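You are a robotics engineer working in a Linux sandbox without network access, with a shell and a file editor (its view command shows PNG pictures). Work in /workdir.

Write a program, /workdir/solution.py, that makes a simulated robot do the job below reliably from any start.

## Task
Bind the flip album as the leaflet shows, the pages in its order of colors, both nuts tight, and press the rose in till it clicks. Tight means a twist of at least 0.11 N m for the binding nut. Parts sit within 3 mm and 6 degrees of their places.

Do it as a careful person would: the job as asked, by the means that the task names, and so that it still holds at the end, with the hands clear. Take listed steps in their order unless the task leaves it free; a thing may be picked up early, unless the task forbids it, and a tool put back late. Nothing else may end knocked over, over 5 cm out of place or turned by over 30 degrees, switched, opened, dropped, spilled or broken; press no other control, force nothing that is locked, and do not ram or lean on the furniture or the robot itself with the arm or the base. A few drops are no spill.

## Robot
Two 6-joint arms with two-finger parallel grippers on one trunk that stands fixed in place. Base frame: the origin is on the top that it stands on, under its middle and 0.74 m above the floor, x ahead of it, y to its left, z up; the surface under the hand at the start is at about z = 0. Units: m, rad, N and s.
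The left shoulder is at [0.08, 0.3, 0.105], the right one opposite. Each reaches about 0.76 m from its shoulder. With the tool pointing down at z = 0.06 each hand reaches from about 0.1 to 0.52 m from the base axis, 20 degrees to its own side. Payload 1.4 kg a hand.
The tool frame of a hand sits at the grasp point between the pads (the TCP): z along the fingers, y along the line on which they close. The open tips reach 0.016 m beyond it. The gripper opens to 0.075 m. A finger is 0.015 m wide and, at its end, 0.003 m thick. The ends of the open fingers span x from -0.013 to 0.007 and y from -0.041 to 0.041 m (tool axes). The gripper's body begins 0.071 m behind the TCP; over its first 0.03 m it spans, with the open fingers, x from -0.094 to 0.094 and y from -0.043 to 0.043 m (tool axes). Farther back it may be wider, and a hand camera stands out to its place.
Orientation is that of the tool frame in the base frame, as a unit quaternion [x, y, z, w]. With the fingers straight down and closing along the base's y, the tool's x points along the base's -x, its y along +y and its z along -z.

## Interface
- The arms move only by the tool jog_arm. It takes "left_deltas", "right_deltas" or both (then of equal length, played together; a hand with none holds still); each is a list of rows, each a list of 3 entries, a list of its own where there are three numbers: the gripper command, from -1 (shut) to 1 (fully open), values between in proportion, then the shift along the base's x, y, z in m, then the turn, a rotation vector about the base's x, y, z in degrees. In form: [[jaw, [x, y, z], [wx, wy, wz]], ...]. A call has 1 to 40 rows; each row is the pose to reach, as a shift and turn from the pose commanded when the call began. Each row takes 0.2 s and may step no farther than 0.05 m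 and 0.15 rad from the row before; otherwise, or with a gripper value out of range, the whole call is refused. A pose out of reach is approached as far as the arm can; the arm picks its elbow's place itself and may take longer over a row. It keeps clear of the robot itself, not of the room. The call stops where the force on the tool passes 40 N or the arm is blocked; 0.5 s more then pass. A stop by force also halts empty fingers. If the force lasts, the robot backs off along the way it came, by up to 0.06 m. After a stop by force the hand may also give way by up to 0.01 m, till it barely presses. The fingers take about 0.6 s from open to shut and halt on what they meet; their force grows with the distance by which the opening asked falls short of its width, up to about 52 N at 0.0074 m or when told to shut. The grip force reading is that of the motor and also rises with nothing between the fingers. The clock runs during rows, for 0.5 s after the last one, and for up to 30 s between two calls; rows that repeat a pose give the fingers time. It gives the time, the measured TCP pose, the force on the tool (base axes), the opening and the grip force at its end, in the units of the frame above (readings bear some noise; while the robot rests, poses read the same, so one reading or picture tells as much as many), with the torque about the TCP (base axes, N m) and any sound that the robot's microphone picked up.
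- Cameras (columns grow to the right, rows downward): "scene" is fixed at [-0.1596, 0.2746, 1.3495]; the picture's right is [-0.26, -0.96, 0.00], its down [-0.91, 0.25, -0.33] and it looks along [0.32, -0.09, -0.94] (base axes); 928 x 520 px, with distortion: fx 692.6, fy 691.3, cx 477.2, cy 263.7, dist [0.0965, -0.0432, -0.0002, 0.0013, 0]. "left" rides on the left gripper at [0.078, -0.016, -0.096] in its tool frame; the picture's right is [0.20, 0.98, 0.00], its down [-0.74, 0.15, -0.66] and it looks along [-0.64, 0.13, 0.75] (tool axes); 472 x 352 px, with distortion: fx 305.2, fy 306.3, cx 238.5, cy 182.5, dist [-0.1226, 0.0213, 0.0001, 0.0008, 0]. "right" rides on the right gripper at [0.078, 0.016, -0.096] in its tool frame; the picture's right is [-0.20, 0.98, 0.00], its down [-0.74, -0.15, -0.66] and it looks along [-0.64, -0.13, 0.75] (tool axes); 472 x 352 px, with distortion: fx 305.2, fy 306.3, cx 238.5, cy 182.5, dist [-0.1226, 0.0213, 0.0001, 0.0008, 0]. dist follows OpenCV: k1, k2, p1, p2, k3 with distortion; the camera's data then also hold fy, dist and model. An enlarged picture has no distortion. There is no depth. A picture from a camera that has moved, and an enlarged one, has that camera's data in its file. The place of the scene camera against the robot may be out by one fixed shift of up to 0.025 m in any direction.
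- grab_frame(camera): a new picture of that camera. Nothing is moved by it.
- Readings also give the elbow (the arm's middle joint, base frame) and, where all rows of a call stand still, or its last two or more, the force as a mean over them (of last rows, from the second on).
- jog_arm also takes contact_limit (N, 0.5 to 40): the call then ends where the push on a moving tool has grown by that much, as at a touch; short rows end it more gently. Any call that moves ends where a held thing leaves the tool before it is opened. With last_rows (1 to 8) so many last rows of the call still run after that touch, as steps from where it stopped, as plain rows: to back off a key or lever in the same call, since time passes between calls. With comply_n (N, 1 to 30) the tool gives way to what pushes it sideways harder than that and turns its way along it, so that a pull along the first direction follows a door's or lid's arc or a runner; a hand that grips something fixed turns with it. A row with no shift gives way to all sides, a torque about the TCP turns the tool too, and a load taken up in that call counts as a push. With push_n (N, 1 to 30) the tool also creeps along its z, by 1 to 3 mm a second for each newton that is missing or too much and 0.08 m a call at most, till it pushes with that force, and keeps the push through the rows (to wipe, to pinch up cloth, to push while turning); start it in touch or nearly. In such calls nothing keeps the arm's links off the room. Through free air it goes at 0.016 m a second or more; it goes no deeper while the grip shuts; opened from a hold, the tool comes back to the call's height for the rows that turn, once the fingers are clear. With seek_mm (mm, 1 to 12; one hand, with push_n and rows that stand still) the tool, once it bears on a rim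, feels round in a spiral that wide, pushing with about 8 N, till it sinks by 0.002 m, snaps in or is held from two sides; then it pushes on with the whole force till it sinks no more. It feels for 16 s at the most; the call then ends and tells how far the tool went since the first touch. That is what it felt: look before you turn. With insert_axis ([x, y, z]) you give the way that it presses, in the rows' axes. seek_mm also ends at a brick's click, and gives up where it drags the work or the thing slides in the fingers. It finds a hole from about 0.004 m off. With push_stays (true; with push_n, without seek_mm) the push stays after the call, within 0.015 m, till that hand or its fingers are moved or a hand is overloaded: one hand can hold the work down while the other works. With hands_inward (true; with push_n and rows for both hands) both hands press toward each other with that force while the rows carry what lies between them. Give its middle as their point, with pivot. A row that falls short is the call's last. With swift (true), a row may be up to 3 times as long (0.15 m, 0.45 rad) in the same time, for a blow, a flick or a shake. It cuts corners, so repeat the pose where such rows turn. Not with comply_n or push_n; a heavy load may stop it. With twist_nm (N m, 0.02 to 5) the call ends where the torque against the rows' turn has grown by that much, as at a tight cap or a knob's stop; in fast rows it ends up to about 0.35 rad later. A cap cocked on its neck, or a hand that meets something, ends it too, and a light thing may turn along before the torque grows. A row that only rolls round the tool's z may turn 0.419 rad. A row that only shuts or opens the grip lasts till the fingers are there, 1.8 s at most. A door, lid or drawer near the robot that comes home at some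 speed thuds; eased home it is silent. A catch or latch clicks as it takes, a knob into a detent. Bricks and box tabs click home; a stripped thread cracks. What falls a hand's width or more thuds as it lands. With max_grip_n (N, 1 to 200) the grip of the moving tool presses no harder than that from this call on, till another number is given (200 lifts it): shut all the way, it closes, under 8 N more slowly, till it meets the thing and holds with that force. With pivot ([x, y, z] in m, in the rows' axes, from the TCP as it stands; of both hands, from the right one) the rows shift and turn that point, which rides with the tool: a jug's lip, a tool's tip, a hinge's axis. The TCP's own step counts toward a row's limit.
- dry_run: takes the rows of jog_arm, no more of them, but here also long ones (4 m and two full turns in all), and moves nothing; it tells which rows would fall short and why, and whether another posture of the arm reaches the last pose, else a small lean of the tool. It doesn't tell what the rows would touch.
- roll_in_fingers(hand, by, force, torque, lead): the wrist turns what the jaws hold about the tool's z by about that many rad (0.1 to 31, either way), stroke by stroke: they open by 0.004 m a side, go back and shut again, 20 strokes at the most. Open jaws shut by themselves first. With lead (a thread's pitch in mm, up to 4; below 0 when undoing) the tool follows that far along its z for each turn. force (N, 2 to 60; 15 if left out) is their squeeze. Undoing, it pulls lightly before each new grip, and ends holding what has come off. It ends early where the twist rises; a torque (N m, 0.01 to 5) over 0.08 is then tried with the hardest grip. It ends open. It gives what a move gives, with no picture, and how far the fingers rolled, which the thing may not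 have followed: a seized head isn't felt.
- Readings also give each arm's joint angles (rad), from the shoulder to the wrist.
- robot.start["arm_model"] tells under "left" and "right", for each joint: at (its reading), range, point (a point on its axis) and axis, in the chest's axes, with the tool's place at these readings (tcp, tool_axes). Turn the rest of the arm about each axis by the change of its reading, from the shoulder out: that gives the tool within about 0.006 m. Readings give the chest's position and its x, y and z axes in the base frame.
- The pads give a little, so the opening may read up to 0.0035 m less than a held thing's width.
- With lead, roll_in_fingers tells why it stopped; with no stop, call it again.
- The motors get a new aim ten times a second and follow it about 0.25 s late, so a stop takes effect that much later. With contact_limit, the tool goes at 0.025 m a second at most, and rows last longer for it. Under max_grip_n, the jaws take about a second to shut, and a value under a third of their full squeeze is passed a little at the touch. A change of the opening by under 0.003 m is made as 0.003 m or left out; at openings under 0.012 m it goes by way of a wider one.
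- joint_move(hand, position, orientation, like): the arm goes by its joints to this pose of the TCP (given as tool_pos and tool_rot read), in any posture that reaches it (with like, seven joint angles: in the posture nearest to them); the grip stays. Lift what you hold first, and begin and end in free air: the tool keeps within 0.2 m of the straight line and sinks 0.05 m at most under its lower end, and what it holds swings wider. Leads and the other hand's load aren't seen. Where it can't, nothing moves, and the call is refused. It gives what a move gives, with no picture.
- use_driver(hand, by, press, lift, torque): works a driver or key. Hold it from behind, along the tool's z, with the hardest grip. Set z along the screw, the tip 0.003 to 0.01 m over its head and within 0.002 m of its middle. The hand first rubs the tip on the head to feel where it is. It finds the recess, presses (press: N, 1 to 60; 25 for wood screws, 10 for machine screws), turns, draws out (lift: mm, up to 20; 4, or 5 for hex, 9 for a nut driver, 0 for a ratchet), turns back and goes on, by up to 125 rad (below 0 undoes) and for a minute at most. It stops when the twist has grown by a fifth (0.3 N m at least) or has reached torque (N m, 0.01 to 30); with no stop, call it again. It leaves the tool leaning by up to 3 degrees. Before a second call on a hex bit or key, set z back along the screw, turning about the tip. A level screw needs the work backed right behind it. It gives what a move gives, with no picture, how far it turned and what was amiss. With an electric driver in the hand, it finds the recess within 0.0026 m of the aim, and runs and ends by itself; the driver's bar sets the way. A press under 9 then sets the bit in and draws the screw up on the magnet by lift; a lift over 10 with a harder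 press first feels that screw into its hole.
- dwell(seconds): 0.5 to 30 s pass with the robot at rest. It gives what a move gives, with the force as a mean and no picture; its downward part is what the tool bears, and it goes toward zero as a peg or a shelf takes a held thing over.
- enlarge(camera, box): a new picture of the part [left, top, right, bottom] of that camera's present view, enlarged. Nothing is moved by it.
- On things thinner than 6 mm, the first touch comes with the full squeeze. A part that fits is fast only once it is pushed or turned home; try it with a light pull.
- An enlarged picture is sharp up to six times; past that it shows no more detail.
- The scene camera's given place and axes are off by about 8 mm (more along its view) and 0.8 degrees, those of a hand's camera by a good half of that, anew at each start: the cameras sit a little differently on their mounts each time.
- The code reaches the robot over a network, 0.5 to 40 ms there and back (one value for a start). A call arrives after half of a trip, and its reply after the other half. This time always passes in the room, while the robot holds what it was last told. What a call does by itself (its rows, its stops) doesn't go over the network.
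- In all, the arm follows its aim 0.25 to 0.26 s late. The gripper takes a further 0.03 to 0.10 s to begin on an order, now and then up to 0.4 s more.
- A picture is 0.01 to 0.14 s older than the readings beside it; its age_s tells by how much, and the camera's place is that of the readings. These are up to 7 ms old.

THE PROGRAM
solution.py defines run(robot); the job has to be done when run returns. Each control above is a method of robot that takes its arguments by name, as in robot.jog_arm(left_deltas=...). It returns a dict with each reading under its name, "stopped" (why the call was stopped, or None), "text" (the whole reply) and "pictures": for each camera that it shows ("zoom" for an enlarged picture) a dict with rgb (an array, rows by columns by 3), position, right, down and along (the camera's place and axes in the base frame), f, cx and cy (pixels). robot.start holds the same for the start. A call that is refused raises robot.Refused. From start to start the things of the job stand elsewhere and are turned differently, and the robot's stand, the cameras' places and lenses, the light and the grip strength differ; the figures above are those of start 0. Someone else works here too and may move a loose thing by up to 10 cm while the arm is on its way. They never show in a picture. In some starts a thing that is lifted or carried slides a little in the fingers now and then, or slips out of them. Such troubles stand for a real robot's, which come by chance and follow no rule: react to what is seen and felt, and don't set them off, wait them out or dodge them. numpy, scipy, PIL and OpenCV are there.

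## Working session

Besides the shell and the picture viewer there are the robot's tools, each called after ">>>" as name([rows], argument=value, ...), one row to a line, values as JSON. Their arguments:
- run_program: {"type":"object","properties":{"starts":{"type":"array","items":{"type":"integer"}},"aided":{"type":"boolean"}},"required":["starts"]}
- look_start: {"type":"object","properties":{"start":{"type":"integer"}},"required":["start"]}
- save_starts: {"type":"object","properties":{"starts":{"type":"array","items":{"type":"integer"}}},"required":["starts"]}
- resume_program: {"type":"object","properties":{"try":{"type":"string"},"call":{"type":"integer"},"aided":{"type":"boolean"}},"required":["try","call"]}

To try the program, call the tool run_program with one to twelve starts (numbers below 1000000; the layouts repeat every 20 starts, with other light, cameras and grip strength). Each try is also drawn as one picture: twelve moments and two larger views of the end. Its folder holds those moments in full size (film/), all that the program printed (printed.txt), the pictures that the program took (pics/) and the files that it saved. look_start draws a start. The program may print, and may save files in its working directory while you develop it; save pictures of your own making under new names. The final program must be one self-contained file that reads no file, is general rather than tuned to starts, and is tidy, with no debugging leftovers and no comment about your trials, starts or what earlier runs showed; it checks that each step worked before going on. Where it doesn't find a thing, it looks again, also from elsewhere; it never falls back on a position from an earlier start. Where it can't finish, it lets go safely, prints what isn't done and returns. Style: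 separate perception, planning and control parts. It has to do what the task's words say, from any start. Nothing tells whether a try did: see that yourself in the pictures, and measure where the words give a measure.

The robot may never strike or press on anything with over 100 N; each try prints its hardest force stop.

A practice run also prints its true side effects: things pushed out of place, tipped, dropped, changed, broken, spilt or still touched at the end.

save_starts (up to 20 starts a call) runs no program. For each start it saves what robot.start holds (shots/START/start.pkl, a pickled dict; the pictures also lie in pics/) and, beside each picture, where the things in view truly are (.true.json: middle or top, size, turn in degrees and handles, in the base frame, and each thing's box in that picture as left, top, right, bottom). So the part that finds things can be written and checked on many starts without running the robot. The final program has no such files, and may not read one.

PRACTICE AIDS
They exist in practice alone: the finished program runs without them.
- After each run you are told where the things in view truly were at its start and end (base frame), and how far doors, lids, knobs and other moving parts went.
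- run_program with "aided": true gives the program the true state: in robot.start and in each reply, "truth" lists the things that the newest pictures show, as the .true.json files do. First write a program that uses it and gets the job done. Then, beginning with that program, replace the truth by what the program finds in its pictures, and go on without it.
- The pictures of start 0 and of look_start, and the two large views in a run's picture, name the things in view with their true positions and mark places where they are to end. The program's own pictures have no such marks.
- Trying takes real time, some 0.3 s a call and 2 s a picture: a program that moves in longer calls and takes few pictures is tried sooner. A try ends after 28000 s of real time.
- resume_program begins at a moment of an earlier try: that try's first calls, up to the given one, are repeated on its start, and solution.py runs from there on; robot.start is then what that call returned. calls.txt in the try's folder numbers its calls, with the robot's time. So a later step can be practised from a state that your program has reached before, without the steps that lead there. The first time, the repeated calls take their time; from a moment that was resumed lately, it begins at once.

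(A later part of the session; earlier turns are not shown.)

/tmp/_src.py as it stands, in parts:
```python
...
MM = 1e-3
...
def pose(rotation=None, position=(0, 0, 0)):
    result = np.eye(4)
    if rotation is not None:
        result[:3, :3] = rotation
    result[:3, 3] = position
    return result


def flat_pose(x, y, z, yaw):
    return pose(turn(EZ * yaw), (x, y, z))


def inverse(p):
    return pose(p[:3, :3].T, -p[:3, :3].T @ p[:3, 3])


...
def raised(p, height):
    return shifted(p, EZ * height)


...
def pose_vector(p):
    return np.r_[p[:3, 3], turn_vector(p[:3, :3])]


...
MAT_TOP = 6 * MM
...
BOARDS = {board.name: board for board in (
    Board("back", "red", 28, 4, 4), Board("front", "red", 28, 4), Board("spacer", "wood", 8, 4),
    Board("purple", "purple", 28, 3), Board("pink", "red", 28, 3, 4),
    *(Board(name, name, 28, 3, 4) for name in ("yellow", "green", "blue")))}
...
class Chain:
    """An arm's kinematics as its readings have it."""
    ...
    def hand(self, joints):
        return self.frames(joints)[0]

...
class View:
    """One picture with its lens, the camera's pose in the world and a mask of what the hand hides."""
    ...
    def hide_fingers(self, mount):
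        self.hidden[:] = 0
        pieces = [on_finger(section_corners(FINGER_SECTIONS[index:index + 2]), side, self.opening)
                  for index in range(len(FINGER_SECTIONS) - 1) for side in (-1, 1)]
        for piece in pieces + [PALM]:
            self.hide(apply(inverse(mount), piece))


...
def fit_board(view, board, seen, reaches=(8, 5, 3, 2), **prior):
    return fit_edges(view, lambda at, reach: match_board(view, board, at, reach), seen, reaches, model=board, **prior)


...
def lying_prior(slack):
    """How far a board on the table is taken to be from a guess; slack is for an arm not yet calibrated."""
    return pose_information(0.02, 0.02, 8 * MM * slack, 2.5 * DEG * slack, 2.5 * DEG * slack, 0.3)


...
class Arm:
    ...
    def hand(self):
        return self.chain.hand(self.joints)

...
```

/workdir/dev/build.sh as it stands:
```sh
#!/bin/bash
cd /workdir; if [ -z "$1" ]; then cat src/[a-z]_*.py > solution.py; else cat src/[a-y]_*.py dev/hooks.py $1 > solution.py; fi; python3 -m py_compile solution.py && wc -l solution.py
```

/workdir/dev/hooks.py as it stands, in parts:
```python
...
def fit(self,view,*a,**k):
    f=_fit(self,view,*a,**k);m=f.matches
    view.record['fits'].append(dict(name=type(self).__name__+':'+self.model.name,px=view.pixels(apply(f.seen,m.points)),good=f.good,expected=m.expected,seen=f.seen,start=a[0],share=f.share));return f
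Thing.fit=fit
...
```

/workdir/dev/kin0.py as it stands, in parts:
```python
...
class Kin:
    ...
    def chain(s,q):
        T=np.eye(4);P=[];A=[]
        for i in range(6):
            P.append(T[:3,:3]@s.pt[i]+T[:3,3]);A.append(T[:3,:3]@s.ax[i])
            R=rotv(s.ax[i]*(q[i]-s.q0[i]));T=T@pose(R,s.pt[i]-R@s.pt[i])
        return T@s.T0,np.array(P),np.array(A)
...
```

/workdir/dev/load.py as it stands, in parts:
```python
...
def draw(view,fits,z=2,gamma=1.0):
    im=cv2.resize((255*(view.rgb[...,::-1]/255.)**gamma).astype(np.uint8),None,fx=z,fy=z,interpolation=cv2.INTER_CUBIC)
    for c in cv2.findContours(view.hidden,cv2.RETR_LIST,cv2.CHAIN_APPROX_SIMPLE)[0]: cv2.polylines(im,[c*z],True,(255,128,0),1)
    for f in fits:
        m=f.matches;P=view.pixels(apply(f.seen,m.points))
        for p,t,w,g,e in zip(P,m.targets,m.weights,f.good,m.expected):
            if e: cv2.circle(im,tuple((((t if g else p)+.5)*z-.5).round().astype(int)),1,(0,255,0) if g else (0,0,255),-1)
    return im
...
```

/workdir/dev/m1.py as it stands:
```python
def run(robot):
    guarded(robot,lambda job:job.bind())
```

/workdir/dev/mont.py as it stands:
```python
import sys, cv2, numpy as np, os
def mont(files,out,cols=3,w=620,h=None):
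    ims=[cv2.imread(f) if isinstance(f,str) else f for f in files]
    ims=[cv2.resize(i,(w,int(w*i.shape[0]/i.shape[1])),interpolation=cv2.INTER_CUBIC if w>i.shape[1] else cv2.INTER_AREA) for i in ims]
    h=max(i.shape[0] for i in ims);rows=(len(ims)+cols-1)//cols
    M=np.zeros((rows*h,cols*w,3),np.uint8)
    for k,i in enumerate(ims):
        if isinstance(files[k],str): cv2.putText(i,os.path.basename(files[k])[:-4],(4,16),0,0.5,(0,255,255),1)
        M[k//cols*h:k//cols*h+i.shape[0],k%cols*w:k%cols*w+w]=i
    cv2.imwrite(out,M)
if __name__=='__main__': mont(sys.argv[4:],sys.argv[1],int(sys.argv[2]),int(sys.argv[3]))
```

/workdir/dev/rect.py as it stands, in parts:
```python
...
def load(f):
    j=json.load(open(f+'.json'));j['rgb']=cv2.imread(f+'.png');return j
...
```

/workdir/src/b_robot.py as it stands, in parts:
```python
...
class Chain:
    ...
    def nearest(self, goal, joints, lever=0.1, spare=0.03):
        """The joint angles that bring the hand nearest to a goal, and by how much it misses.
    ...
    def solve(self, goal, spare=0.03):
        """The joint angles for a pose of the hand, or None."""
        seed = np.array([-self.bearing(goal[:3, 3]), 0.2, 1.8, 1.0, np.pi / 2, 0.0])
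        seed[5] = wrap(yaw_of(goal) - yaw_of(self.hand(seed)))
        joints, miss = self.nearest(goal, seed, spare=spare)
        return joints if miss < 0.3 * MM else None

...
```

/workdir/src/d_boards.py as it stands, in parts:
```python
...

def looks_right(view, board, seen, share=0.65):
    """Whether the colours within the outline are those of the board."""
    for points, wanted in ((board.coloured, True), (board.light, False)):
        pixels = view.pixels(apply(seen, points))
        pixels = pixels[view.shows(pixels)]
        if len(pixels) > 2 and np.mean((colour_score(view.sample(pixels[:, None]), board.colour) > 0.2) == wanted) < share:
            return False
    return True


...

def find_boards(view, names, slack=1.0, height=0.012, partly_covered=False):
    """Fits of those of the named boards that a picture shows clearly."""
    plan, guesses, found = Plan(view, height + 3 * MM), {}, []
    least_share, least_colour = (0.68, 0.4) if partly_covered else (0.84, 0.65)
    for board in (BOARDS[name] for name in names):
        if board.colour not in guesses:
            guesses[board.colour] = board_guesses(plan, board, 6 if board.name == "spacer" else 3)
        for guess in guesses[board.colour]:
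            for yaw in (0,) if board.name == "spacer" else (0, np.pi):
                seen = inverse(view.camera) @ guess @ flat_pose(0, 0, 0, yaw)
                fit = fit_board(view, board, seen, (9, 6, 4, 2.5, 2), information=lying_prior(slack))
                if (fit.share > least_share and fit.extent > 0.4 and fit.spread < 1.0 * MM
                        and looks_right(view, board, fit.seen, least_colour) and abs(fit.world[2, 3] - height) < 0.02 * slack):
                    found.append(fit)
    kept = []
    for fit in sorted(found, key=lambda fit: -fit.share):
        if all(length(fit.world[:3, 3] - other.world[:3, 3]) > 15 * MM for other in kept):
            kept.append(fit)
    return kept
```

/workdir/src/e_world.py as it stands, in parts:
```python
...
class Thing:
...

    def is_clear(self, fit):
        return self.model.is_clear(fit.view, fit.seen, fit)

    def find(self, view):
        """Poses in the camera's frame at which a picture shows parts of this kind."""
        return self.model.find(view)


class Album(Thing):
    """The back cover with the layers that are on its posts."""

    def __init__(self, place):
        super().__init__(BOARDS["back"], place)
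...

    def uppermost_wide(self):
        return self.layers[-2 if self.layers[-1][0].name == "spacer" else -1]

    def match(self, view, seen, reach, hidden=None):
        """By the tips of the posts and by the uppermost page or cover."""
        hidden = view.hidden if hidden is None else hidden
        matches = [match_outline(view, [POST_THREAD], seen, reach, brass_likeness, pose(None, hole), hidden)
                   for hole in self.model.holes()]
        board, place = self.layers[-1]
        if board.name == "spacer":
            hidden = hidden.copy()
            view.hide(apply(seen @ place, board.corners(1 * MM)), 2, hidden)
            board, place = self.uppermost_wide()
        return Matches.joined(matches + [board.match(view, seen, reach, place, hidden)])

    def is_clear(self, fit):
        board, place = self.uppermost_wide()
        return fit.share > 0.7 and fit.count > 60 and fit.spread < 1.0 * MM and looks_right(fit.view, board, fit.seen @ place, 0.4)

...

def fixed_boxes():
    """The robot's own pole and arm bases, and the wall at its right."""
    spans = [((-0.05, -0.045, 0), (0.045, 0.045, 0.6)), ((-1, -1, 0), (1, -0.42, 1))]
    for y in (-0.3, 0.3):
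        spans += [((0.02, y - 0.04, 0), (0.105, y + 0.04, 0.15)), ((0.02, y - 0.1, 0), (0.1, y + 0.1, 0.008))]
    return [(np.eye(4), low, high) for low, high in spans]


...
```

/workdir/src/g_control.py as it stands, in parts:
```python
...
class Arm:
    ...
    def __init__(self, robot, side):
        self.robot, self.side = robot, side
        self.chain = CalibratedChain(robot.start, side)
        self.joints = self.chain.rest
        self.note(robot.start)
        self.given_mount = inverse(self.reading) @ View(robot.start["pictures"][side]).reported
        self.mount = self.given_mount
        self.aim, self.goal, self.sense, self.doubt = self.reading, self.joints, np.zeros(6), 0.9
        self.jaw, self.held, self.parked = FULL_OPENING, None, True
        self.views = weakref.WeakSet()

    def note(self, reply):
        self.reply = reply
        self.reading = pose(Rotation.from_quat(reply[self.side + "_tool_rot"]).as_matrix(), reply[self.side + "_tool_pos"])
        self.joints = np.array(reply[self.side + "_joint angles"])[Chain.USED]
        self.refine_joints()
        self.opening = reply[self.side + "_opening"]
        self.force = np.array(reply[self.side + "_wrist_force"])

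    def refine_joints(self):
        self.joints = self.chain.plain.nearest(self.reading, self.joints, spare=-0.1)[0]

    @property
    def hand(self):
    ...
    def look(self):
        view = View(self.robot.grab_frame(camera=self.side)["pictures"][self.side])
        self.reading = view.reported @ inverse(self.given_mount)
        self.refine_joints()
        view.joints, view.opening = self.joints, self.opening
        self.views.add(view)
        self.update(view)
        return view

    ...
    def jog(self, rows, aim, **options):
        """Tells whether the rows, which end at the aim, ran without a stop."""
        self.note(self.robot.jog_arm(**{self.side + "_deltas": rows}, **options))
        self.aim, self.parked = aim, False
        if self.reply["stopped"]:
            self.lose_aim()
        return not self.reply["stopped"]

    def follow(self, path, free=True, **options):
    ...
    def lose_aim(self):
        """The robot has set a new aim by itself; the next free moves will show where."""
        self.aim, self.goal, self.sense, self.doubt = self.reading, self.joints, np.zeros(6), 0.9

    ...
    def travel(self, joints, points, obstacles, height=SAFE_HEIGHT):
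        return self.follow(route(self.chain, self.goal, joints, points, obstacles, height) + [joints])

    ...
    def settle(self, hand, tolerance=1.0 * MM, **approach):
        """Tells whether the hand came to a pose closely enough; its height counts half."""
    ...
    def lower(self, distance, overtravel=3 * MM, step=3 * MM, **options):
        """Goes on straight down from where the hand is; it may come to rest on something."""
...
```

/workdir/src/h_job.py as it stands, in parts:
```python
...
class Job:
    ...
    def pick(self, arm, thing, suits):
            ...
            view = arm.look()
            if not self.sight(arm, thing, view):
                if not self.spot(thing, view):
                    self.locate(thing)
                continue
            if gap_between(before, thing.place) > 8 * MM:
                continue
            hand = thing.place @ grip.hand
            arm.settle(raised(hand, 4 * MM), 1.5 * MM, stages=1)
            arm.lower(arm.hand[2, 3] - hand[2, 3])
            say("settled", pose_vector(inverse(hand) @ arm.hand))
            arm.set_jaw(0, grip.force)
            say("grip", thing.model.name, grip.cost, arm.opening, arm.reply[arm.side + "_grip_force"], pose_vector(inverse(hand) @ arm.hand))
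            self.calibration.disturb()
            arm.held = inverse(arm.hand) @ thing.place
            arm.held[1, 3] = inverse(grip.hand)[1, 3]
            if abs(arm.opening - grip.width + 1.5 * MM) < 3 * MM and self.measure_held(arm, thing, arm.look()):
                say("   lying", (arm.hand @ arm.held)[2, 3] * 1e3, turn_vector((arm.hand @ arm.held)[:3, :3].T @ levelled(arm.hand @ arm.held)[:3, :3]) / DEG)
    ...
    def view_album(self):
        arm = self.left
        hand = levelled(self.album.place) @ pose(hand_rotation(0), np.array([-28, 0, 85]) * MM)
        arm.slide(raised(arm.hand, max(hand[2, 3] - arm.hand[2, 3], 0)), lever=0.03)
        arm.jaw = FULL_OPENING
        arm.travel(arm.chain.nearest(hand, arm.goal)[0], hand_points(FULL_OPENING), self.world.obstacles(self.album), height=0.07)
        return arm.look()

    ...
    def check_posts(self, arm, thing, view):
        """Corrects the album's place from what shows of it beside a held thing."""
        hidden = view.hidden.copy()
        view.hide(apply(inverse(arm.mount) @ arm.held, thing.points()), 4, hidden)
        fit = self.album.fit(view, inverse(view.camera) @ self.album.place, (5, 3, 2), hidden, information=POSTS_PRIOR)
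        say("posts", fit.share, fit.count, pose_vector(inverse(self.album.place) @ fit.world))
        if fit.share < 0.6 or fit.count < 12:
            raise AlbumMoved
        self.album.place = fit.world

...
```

```bash
cd /workdir && cat > dev/an8.py <<'E'
from load import *
start,J=pickle.load(open('runs/017_start3/jogs.pkl','rb'));ch=Chain(start,'left');R=pickle.load(open('runs/017_start3/record.pkl','rb'))
JJ={c:r for c,_,_,r in J};D=[];P=[]
for r in R:
    if r['side']=='left':
        raw=np.array(JJ[r['call']-1]['left_joint angles'])[Chain.USED];D.append((r['joints']-raw)*1e3);P.append(pose_vector(inverse(ch.hand(raw))@ch.hand(r['joints']))*1e3)
print(np.array(D)[8:20]);print(np.std(D,0),np.mean(D,0));print(np.std(P,0),np.mean(P,0))
Q=np.array([np.array(r['left_joint angles'])[Chain.USED] for c,_,_,r in J])
for j in range(6):
    best=max((abs(np.exp(2j*np.pi*Q[:,j]/s).mean()),s) for s in np.arange(1.2e-3,3e-3,1e-7));print(j,best,np.angle(np.exp(2j*np.pi*Q[:,j]/best[1]).mean()))
E
python3 dev/an8.py
```

```text
[[  0.03  -1.11   1.81  -2.34  -1.1    0.81]
 [  0.99  -0.49   0.26  -0.53  -1.58   1.73]
 [  0.99  -0.75   0.49  -1.57  -1.54   1.84]
 [  1.34  -3.57   3.12  -1.23   1.86   1.85]
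 [  1.44  -3.01   3.53  -0.29   1.35   0.83]
 [ -0.72   1.23   1.72  -3.9    0.23  -0.07]
 [  2.66   5.34   1.52 -12.19  -2.15   5.  ]
 [ -1.06  -2.75   4.68  -2.95  -0.53  -0.  ]
 [ -1.43  -1.2    2.63  -2.36  -0.37  -0.64]
 [ -7.44  -2.87   4.99  -1.25   1.5   -5.27]
 [ -4.59  -2.42   5.51  -2.53   2.69  -3.62]
 [ -6.13  -3.52   5.16  -0.24   2.9   -4.42]]
[2.79 2.45 3.14 2.48 1.47 2.87] [-2.25 -2.69  4.81 -2.26  1.08 -1.54]
[0.76 0.68 0.27 1.06 1.74 0.71] [ 1.03 -0.51  0.32  0.33  0.71 -0.67]
0 (np.float64(0.6053897172304242), np.float64(0.0023417000000006466)) -0.11764857879998271
1 (np.float64(0.5320273889135335), np.float64(0.0017451000000003086)) -0.12920760726660882
2 (np.float64(0.5700207910001024), np.float64(0.0017453000000003088)) 0.12193705285693367
3 (np.float64(0.5960664146786111), np.float64(0.0017453000000003088)) 0.18051115848069285
4 (np.float64(0.5900292464293309), np.float64(0.002342300000000647)) -1.2264847527922793
5 (np.float64(0.6539566707308093), np.float64(0.0017453000000003088)) -0.03780369164512604
```

```bash
cd /workdir && cat > dev/an8.py <<'E'
from load import *
run=sys.argv[1]
start,J=pickle.load(open(run+'/jogs.pkl','rb'));ch=Chain(start,'left');R=pickle.load(open(run+'/record.pkl','rb'))
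def rd(r): return pose(Rotation.from_quat(r['left_tool_rot']).as_matrix(),r['left_tool_pos'])
JJ={c:r for c,_,_,r in J};D=[];P=[]
for r in R:
    if r['side']=='left':
        k=JJ[r['call']-1];raw=np.array(k['left_joint angles'])[Chain.USED];H=ch.hand(r['joints'])
        print(r['call'],'pic-tool',pose_vector(inverse(rd(k))@H)*1e3,'world',(H[:3,3]-rd(k)[:3,3])*1e3,' raw-tool',pose_vector(inverse(rd(k))@ch.hand(raw))[:3]*1e3)
print(open(sorted(glob.glob(run+'/pics/*left.json'))[5]).read())
E
python3 dev/an8.py runs/017_start3 | cut -c1-400
```

```text
2 pic-tool [ 0.51  0.15  0.13  0.91 -0.25 -0.1 ] world [-0.43  0.27 -0.2 ]  raw-tool [-0.24  0.27  0.33]
4 pic-tool [ 1.18  0.28  0.3  -0.29  0.07 -1.4 ] world [-0.58  0.9  -0.64]  raw-tool [ 0.08 -0.25  0.15]
6 pic-tool [ 1.3   0.09 -0.25 -1.46  1.29  0.53] world [-0.63  1.17  0.06]  raw-tool [-0.29  0.18 -0.03]
8 pic-tool [ 1.8  -0.97  0.39  0.6   2.59  0.14] world [ 0.23  2.03 -0.38]  raw-tool [ 0.55 -0.08 -0.16]
10 pic-tool [ 1.13  0.13  0.02 -1.2   0.21 -0.32] world [-0.66  0.93 -0.02]  raw-tool [-0.14  0.01 -0.13]
12 pic-tool [ 0.78  0.39  0.18 -0.2   1.11  0.22] world [-0.26  0.8  -0.3 ]  raw-tool [0.11 0.01 0.01]
14 pic-tool [ 0.28  0.13  0.37  0.55 -1.34 -1.85] world [-0.25  0.17 -0.37]  raw-tool [-0.16 -0.37 -0.19]
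16 pic-tool [-0.41 -1.39  0.07  1.84 -0.95 -2.4 ] world [ 1.45  0.04 -0.04]  raw-tool [ 0.3  -0.21 -0.25]
18 pic-tool [ 0.09 -0.34  0.24  1.74 -0.77 -0.06] world [ 0.1  -0.33 -0.25]  raw-tool [ 0.2  -0.11  0.11]
20 pic-tool [-0.11 -0.65 -0.09  1.42 -2.3  -1.32] world [ 0.56 -0.35  0.1 ]  raw-tool [-0.09 -0.2  -0.11]
22 pic-tool [-0.15 -0.65  0.19  1.67 -1.18 -1.77] world [ 0.63 -0.24 -0.17]  raw-tool [ 0.09 -0.    0.24]
41 pic-tool [ 0.73  0.12  0.13 -0.98 -0.49  0.01] world [-0.55  0.49 -0.17]  raw-tool [ 0.25 -0.01  0.09]
50 pic-tool [ 0.77 -0.04 -0.01 -0.41  0.85 -0.09] world [-0.67  0.37 -0.05]  raw-tool [-0.12 -0.25 -0.12]
53 pic-tool [-0.23 -0.67  0.25  1.84 -1.89 -1.58] world [ 0.68 -0.2  -0.24]  raw-tool [ 0.03 -0.4  -0.47]
62 pic-tool [ 0.64 -1.77  0.25  2.7   2.77  1.13] world [0.74 1.69 0.47]  raw-tool [-0.04 -0.02 -0.14]
65 pic-tool [ 0.12 -0.23  0.38  1.67  0.05 -1.21] world [-0.06 -0.24 -0.39]  raw-tool [-0.25 -0.56  0.19]
74 pic-tool [ 0.14  0.37  0.24 -0.27  0.32  0.35] world [-0.12  0.38 -0.23]  raw-tool [ 0.05 -0.13  0.02]
77 pic-tool [ 1.77 -0.95  0.47  0.07  2.86 -0.48] world [ 0.3   1.98 -0.51]  raw-tool [-0.27  0.02 -0.06]
81 pic-tool [ 1.89 -0.72  0.65  0.    3.86  0.11] world [ 0.56  1.93 -0.71]  raw-tool [0.13 0.18 0.07]
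84 pic-tool [ 1.83 -0.89  0.43  1.28  3.48 -0.43] world [ 0.38  1.98 -0.53]  raw-tool [-0.15  0.34  0.08]
92 pic-tool [ 1.62 -0.91  0.35  1.66  4.23 -1.82] world [ 0.25  1.82 -0.44]  raw-tool [ 0.04  0.58 -0.18]
97 pic-tool [ 1.9  -0.72  0.47  0.72  4.46 -1.18] world [ 0.59  1.96 -0.41]  raw-tool [ 0.02  0.12 -0.16]
99 pic-tool [ 1.63 -0.22 -0.01 -2.58  1.52  0.42] world [-0.11  1.65  0.03]  raw-tool [ 0.43  0.18 -0.2 ]
105 pic-tool [ 1.69 -0.28  0.68 -0.44  1.88 -1.85] world [-0.15  1.71 -0.65]  raw-tool [ 0.21 -0.11  0.09]
108 pic-tool [ 1.62 -0.87  0.29 -0.66  2.6  -0.76] world [ 0.28  1.82 -0.31]  raw-tool [-0.02  0.12 -0.28]
112 pic-tool [ 1.83 -1.15  0.8   0.74  1.65  0.33] world [ 0.19  2.14 -0.84]  raw-tool [ 0.04  0.05 -0.11]
115 pic-tool [ 1.97 -1.06  0.15 -0.41  3.32 -1.  ] world [ 0.33  2.18 -0.37]  raw-tool [ 0.19 -0.   -0.4 ]
123 pic-tool [ 1.78 -0.67  0.29 -0.83  1.95 -0.91] world [ 0.52  1.78 -0.52]  raw-tool [-0.04  0.2  -0.05]
126 pic-tool [ 1.79 -1.13  0.26  0.38  4.35 -0.82] world [ 0.11  2.04 -0.6 ]  raw-tool [ 0.27  0.32 -0.17]
130 pic-tool [ 1.75 -0.92  0.38  1.09  2.64 -1.58] world [ 0.23  1.86 -0.74]  raw-tool [ 0.15 -0.06  0.13]
133 pic-tool [ 1.63 -0.99  0.18  1.33  3.75 -0.16] world [ 0.12  1.84 -0.51]  raw-tool [-0.26  0.48 -0.36]
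138 pic-tool [ 0.71  0.4   0.25 -0.67  0.48 -0.19] world [-0.35  0.75 -0.24]  raw-tool [-0.08 -0.1   0.21]
{"position": [0.1153, 0.1966, 0.2475], "right": [0.5908, 0.8067, 0.01], "down": [0.6049, -0.4511, 0.6562], "along": [0.5339, -0.3816, -0.7546], "f": 305.2, "cx": 238.5, "cy": 182.5, "fy": 306.3, "dist": [-0.1226, 0.0213, 0.0001, 0.0008, 0], "model": "radial", "age_s": 0.026}
```

```bash
cd /workdir && python3 - <<'E'
p='src/g_control.py';s=open(p).read()
s=s.replace('''        self.joints = np.array(reply[self.side + "_joint angles"])[Chain.USED]
        self.refine_joints()
''','''        coarse = np.array(reply[self.side + "_joint angles"])[Chain.USED]
        self.joints = 0.3 * coarse + 0.7 * self.chain.plain.nearest(self.reading, coarse, spare=-0.1)[0]
''')
s=s.replace('''    def refine_joints(self):
        self.joints = self.chain.plain.nearest(self.reading, self.joints, spare=-0.1)[0]

''','')
s=s.replace('''        self.reading = view.reported @ inverse(self.given_mount)
        self.refine_joints()
''','')
s=s.replace('''        if self.reply["stopped"]:
            self.lose_aim()
        return not self.reply["stopped"]
''','''        arrived = not self.reply["stopped"] and "out of reach" not in self.reply["text"]
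        if not arrived:
            self.lose_aim()
        return arrived
''')
s=s.replace("        self.joints = self.chain.rest\n","")
open(p,'w').write(s)
p='src/h_job.py';s=open(p).read()
s=s.replace("arm.travel(arm.chain.nearest(hand, arm.goal)[0], hand_points","arm.travel(arm.chain.solve(hand), hand_points")
s=s.replace("arm.settle(raised(hand, 4 * MM), 1.5 * MM, stages=1)","arm.settle(raised(hand, 12 * MM), 1.5 * MM, stages=1)")
s=s.replace("arm.lower(arm.hand[2, 3] - hand[2, 3])","arm.lower(arm.hand[2, 3] - hand[2, 3], overtravel=1.5 * MM)")
open(p,'w').write(s)
p='src/b_robot.py';s=open(p).read()
open(p,'w').write(s)
p='dev/hooks.py';s=open(p).read()
s=s.replace("name='',","name='',").replace("start=a[0],share=f.share","start=a[0],share=f.share,hidden=None")
open(p,'w').write(s)
E
cat >> dev/load.py <<'E'
def recorded(run,call):
    L=pickle.load(open(run+'/record.pkl','rb'))
    files=sorted(glob.glob(run+'/pics/*_left.png')+glob.glob(run+'/pics/*_right.png'),key=lambda f:int(os.path.basename(f).split('_')[0]))[-len(L):]
    r,f=[(r,f) for r,f in zip(L,files) if r['call']<=call][-1]
    pic=json.load(open(f[:-3]+'json'));pic['rgb']=cv2.imread(f)[...,::-1]
    v=View(pic,r['camera']);v.joints,v.opening=r['joints'],r['opening'];v.hide_fingers(r['mount']);v.rec=r
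    return v
E
cat > dev/t7.py <<'E'
from load import *
v=recorded('runs/017_start3',97);F=v.rec['fits'][-1];ims=[]
for re in((5,),(5,3),(5,3,2),(8,5,3,2)):
    f=fit_board(v,BOARDS['spacer'],F['start'],re,information=lying_prior(1));print(f.share,pose_vector(inverse(F['start'])@f.seen)*1e3)
    ims.append(draw(v,[f],4)[:900,800:1300])
mont(ims,'v/a.png',4,350)
E
python3 dev/t7.py
```

```text
0.2166233766233766 [ 1.14 -1.51 -1.84 31.21 32.38 -3.29]
0.3806493506493507 [ 2.59 -0.72 -7.86 -3.76  7.41 -1.22]
0.4202597402597403 [ 1.57 -1.06 -7.56 -0.11 -4.52  4.69]
0.8657142857142858 [-5.16 -3.85  3.03  8.01 47.68 35.11]
```

View /workdir/v/a.png

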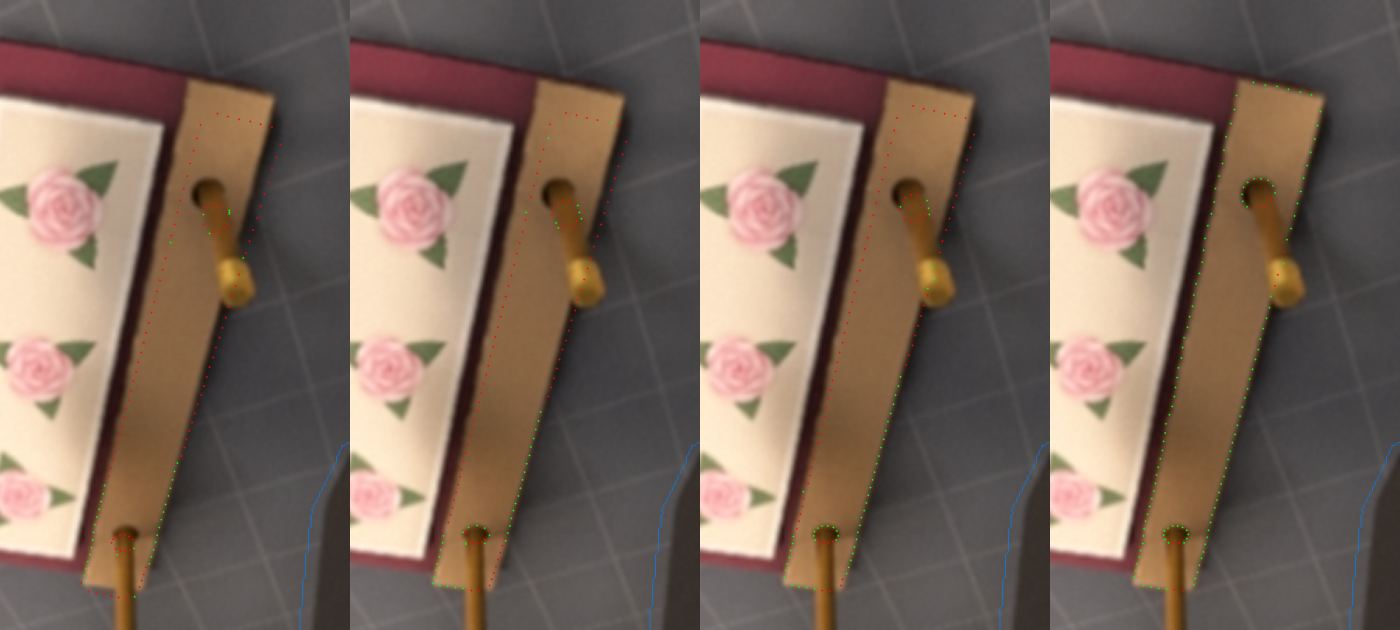

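```bash
cd /workdir && python3 - <<'E'
p='src/e_world.py';s=open(p).read()
a=s.index("    def is_clear(self, fit):\n        board, place = self.uppermost_wide()");b=s.index("def fixed_boxes")
s=s[:a]+'''    def is_clear(self, fit):
        return fit.share > 0.75 and fit.count > 90 and fit.spread < 1.0 * MM

    def find(self, view):
        board, place = self.layers[-1]
        guesses = [fit.seen @ flat_pose(0, 0, 0, yaw) @ inverse(place) for yaw in ((0, np.pi) if board.name == "spacer" else (0,))
                   for fit in find_boards(view, [board.name], 2, MAT_TOP + place[2, 3], 0.72)]
        fits = [self.fit(view, guess, (5, 3, 2), information=lying_prior(1)) for guess in guesses]
        return [fit.seen for fit in fits if self.is_clear(fit)]


'''+s[b:]
s=s.replace('''    def uppermost_wide(self):
        return self.layers[-2 if self.layers[-1][0].name == "spacer" else -1]

''','').replace("board, place = self.uppermost_wide()","board, place = self.layers[-2]")
open(p,'w').write(s)
p='src/d_boards.py';s=open(p).read()
s=s.replace("height=0.012, partly_covered=False):","height=0.012, share=0.84):").replace("\n    least_share, least_colour = (0.68, 0.4) if partly_covered else (0.84, 0.65)","")
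s=s.replace("least_share","share").replace(", least_colour)",")").replace("def looks_right(view, board, seen, share=0.65):","def looks_right(view, board, seen):").replace("== wanted) < share:","== wanted) < 0.65:")
open(p,'w').write(s)
p='src/h_job.py';s=open(p).read()
s=s.replace("if fit.share < 0.6 or fit.count < 12:","if fit.count < 9:")
open(p,'w').write(s)
E
dev/build.sh dev/m1.py
```

```text
1593 solution.py
```

>>> run_program(starts=[3,7], aided=true)

```text
start 3: the program ran to its end; ended at 210 s after 138 calls; force stops 0; side effects: album page yellow is still touched; picture: runs/019_start3/film.png
truly, at the start (base frame, m): back cover middle [0.179, 0.131, 0.032], turned 152.0 degrees; spacer strip middle [0.431, 0.252, 0.017], turned 0.0 degrees; album page middle [0.335, -0.023, 0.019], turned -90.0 degrees; spacer strip middle [0.431, 0.209, 0.017], turned 0.0 degrees; album page middle [0.251, 0.347, 0.019], turned -90.0 degrees; spacer strip middle [0.431, 0.166, 0.017], turned 0.0 degrees; album page middle [0.421, -0.023, 0.019], turned -90.0 degrees; spacer strip middle [0.431, 0.123, 0.017], turned 0.0 degrees; album page middle [0.423, 0.347, 0.019], turned -90.0 degrees; spacer strip middle [0.431, 0.08, 0.017], turned 0.0 degrees; album page middle [0.249, -0.023, 0.017], turned -90.0 degrees; front cover middle [0.337, 0.351, 0.017], turned -90.0 degrees; binding nut middle [0.271, -0.162, 0.015], turned -56.0 degrees; binding nut middle [0.189, -0.178, 0.015], turned 178.0 degrees; paper rose middle [0.332, 0.437, 0.016], turned 60.0 degrees; page rest middle [0.337, 0.351, 0.011], turned -90.0 degrees
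truly, at the end (base frame, m): back cover middle [0.263, 0.171, 0.033], turned -122.0 degrees; spacer strip middle [0.281, 0.161, 0.012], turned -123.0 degrees; album page middle [0.261, 0.169, 0.018], turned -122.0 degrees; spacer strip middle [0.281, 0.161, 0.019], turned -122.0 degrees; album page middle [0.226, 0.191, 0.074], turned -122.0 degrees; spacer strip middle [0.431, 0.166, 0.017], turned 0.0 degrees; album page middle [0.421, -0.023, 0.019], turned -90.0 degrees; spacer strip middle [0.431, 0.123, 0.017], turned 0.0 degrees; album page middle [0.423, 0.347, 0.019], turned -90.0 degrees; spacer strip middle [0.431, 0.08, 0.017], turned 0.0 degrees; album page middle [0.249, -0.023, 0.017], turned -90.0 degrees; front cover middle [0.337, 0.351, 0.017], turned -90.0 degrees; binding nut middle [0.271, -0.162, 0.015], turned -56.0 degrees; binding nut middle [0.189, -0.178, 0.015], turned 178.0 degrees; paper rose middle [0.332, 0.437, 0.016], turned 60.0 degrees; page rest middle [0.337, 0.351, 0.011], turned -90.0 degrees
                   ~~~~~~~~~~~^^^^^^^^^^^^^^^^^^
  File "solution.py", line 1486, in thread
    self.check_posts(arm, thing, self.check_held(arm, thing))
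    ~~~~~~~~~~~~~~~~^^^^^^^^^^^^^^^^^^^^^^^^^^^^^^^^^^^^^^^^^
  File "solution.py", line 1471, in check_posts
    raise AlbumMoved
sol.AlbumMoved

start 7: the program ran to its end; ended at 257 s after 173 calls; force stops 0; side effects: none; picture: runs/019_start7/film.png
truly, at the start (base frame, m): back cover middle [0.192, 0.156, 0.033], turned 136.0 degrees; spacer strip middle [0.424, 0.26, 0.017], turned 0.0 degrees; album page middle [0.328, -0.015, 0.019], turned -90.0 degrees; spacer strip middle [0.424, 0.217, 0.017], turned 0.0 degrees; album page middle [0.243, 0.355, 0.019], turned -90.0 degrees; spacer strip middle [0.424, 0.174, 0.017], turned 0.0 degrees; spacer strip middle [0.424, 0.131, 0.017], turned 0.0 degrees; album page middle [0.415, 0.355, 0.019], turned -90.0 degrees; spacer strip middle [0.424, 0.088, 0.017], turned 0.0 degrees; album page middle [0.242, -0.015, 0.017], turned -90.0 degrees; front cover middle [0.329, 0.359, 0.017], turned -90.0 degrees; binding nut middle [0.381, -0.146, 0.015], turned -55.0 degrees; binding nut middle [0.185, -0.165, 0.015], turned -35.0 degrees; paper rose middle [0.493, 0.383, 0.016], turned -131.0 degrees; page rest middle [0.329, 0.359, 0.011], turned -90.0 degrees; spacer rest middle [0.424, 0.174, 0.011], turned -90.0 degrees
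truly, at the end (base frame, m): back cover middle [0.26, 0.177, 0.033], turned -124.0 degrees; album page middle [0.258, 0.174, 0.018], turned -124.0 degrees; album page middle [0.257, 0.174, 0.025], turned -124.0 degrees; spacer strip middle [0.277, 0.166, 0.026], turned -123.0 degrees; album page middle [0.414, -0.015, 0.019], turned -90.0 degrees; spacer strip middle [0.424, 0.131, 0.017], turned 0.0 degrees; album page middle [0.415, 0.355, 0.019], turned -90.0 degrees; spacer strip middle [0.424, 0.088, 0.017], turned 0.0 degrees; album page middle [0.242, -0.015, 0.017], turned -90.0 degrees; front cover middle [0.329, 0.359, 0.017], turned -90.0 degrees; binding nut middle [0.381, -0.146, 0.015], turned -55.0 degrees; binding nut middle [0.185, -0.165, 0.015], turned -35.0 degrees; paper rose middle [0.493, 0.383, 0.016], turned -131.0 degrees; spacer rest middle [0.424, 0.174, 0.011], turned -90.0 degrees; page rest middle [0.329, 0.359, 0.011], turned -90.0 degrees; page rest middle [0.328, -0.011, 0.011], turned -90.0 degrees
  File "solution.py", line 1385, in move
    return deliver(self.pick(arm, thing, suits))
                   ~~~~~~~~~^^^^^^^^^^^^^^^^^^^
  File "solution.py", line 1351, in pick
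    raise Unfinished(f"no way to take hold of the {thing.model.name}")
sol.Unfinished: no way to take hold of the spacer
```

```bash
cd /workdir && ls . src dev runs && wc -l src/* && grep -v '^ \|settled' runs/019_start7/log.txt | cut -c1-150 | tail -70
```

```text
.:
__pycache__
dev
pics
runs
shots
solution.py
src
start0
v

dev:
an5.py
an6.py
an7.py
an8.py
build.sh
cal1.py
cal2.py
cal3.py
cal4.py
colstat.py
e1.py
e2.py
e3.py
e4.py
e5.py
e6.py
fing1.py
fing2.py
fit0.py
hooks.py
kin0.py
lag.py
load.py
m1.py
m2.py
m3.py
m4.py
mont.py
rect.py
show.py
t1.py
t2.py
t3.py
t4.py
t5.py
t6.py
t7.py
x0.py

runs:
002_start1
003_start18
004_start1
005_start1
006_start1
006_start12
006_start16
007_start16
008_start12
009_start0
009_start11
009_start13
009_start14
009_start18
009_start2
009_start4
009_start5
009_start6
009_start9
010_start12
011_start12
012_start12
013_start12
014_start12
015_start12
016_start12
017_start3
018_start3
019_start3
019_start7

src:
a_geometry.py
b_parts.py
b_robot.py
c_view.py
d_boards.py
d_turned.py
e_calibration.py
e_world.py
f_plan.py
g_control.py
h_job.py
  123 src/a_geometry.py
  110 src/b_parts.py
  144 src/b_robot.py
  212 src/c_view.py
  125 src/d_boards.py
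   57 src/d_turned.py
   63 src/e_calibration.py
  112 src/e_world.py
  125 src/f_plan.py
  136 src/g_control.py
  318 src/h_job.py
 1525 total
c47    lying 6.723 [-0.3964 0.3428 -0.0012]
c50 held 0.8623 152 (-0.3 -0.1 -0.2 | -0.1 0.1 0.0)
c60 sight back 0.9753 244 (-0.5 0.2 -0.1 | -0.2 -0.0 -0.1) 5.879 0.1668
c60 == checkpoint spacer
c62 sight spacer 1 131 (0.5 0.7 0.5 | -0.0 0.1 0.0) 14.71 0.5202
c66 grip spacer 3 0.0155 16 (-0.2 0.6 -0.6 | 0.2 0.1 -0.1)
c67 held 1 85 (-0.1 0.1 0.4 | -0.4 0.1 -0.2)
c67    lying 15.35 [0.3657 -0.1178 -0.0004]
c70 held 0.8958 71 (-0.4 -0.2 0.5 | 0.8 0.5 -0.1)
c70 posts 0.9437 96 (-0.2 0.3 0.1 | -0.0 -0.0 0.1)
c76    hover [-0.3 -0.2 4 -0.3 -0.2 4.2]
c78 held 0.821 68 (0.1 -0.1 0.3 | -0.2 -0.1 0.1)
c78    in [0 0 -5.4 0 0.3 -4.9]
c79    down [0.1 -0.9 7.2 0.1 -0.6 7.7]
c83 sight back 0.9661 184 (-1.0 -2.8 -0.0 | -0.1 0.1 0.8) 6.093 0.1595
c83 layer 0.8491 127 (-0.7 -0.4 1.4 | 0.3 0.5 -0.5)
c83 == checkpoint pink
c85 sight pink 0.9881 328 (1.1 -0.3 -0.5 | 0.4 0.2 -0.3) 15.12 0.3719
c90 grip pink 3 0.0557 9.1 (-1.0 1.9 -0.6 | 0.0 -0.3 0.0)
c91 held 0.9186 280 (-0.6 -0.0 0.4 | 0.7 -0.4 0.1)
c91    lying 15.35 [-0.7 0.4 -0]
c94 held 0.7703 254 (0.0 0.0 -0.2 | -0.3 0.1 0.0)
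c94 posts 0.956 18 (0.0 0.4 -0.0 | -0.0 -0.0 0.1)
c100    hover [-0.5 -0.5 6.2 -0.5 -0.2 6.4]
c102 held 0.7564 247 (-0.0 -0.0 0.3 | 0.3 -0.2 -0.2)
c102    in [-0.4 -0.3 -6.7 -0.4 -0.2 -6.4]
c103    down [-0.1 -0.5 4.7 -0.1 -0.4 5]
c107 sight back 0.9328 359 (-1.1 -0.0 0.5 | 0.4 0.1 0.2) 6.437 0.4532
c107 layer 0.9576 341 (-0.1 0.2 0.1 | 0.7 -0.2 0.0)
c107 == checkpoint spacer
c109 sight spacer 1 130 (0.7 1.7 -1.5 | 0.0 -0.4 0.2) 14.8 0.08463
c114 grip spacer 3 0.0155 16 (-1.3 0.1 -1.0 | 0.2 0.1 -0.1)
c115 held 1 84 (-0.6 0.2 0.2 | -0.4 0.1 -0.2)
c115    lying 15.2 [0.388 -0.0736 -0.0002]
c118 held 0.8754 73 (0.2 -0.2 -2.1 | 0.1 -0.7 -0.0)
c118 posts 0.9067 160 (1.1 -0.1 0.4 | 0.0 0.0 -0.2)
c124    hover [0.1 0.3 5.3 0.1 0.3 5.5]
c126 held 0.6856 61 (-0.6 -0.2 1.2 | -0.1 0.5 0.1)
c126    in [-0.6 -0.8 -5.1 -0.6 -0.9 -5.6]
c127    down [-0.6 -1.2 7 -0.6 -1.3 6.5]
c131 sight back 0.9503 278 (-0.7 -0.1 0.4 | 0.3 -0.1 0.2) 6.817 0.2986
c131 layer 0.8264 126 (-0.1 -0.5 0.9 | 0.3 0.0 0.0)
c131 == checkpoint yellow
c133 sight yellow 1 329 (0.4 -0.5 -0.1 | 0.1 0.0 0.1) 14.59 0.6145
c137 grip yellow 3 0.0554 14.6 (-0.5 0.2 -0.4 | -0.0 0.0 0.2)
c138 held 0.7711 266 (0.8 0.0 0.2 | 0.9 -0.0 -0.2)
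c138    lying 15.17 [-0.9 0 -0]
c141 held 0.8722 270 (0.0 -0.0 -0.1 | -0.3 0.1 -0.0)
c141 posts 0.959 19 (0.7 0.4 0.1 | 0.0 0.0 -0.1)
c145    hover [-0 -0.1 4.4 -0 -0.5 4.8]
c147 held 0.8859 275 (0.1 -0.1 -4.0 | -0.3 -1.4 -0.2)
c147    in [0.1 -0.2 -12.9 0.1 -0.8 -10.3]
c148    down [0 -0.5 -0.3 0 -1.1 2]
c152 sight back 0.9092 358 (-1.3 -0.7 0.4 | -0.2 -0.0 -0.2) 6.545 0.2419
c152 layer 0.9428 341 (-0.0 -0.1 0.1 | 0.6 -0.1 0.0)
c152 == checkpoint spacer
c154 sight spacer 1 130 (0.7 1.6 -0.7 | 0.3 -0.1 0.4) 14.79 0.08324
c158 grip spacer 3 0.0155 15.9 (-1.2 -0.4 -0.2 | 0.1 -0.1 -0.1)
c159 held 1 82 (-0.8 0.2 0.4 | -0.4 0.1 -0.2)
c159    lying 15.42 [0.4465 -0.085 -0.0003]
c162 held 0.8556 67 (-0.2 -0.3 0.4 | -0.1 0.5 -0.1)
c162 posts 0.8542 152 (1.1 -0.2 0.2 | -0.0 0.0 -0.2)
c166    hover [-0.3 -0.2 4.7 -0.3 0.3 4.8]
c168 held 0.5743 49 (-0.6 -0.2 1.0 | 0.2 0.3 0.1)
c168 held 0.4077 40 (-3.0 0.6 -2.7 | -1.0 9.4 2.1)
c168 SLIPPED spacer [0.2624 0.1613 0.0526]
c173 spotted spacer [0.2637 0.1628 0.0243] [-0.3 0.2 56.5]
c173 Traceback (most recent call last):
sol.Unfinished: no way to take hold of the spacer
```

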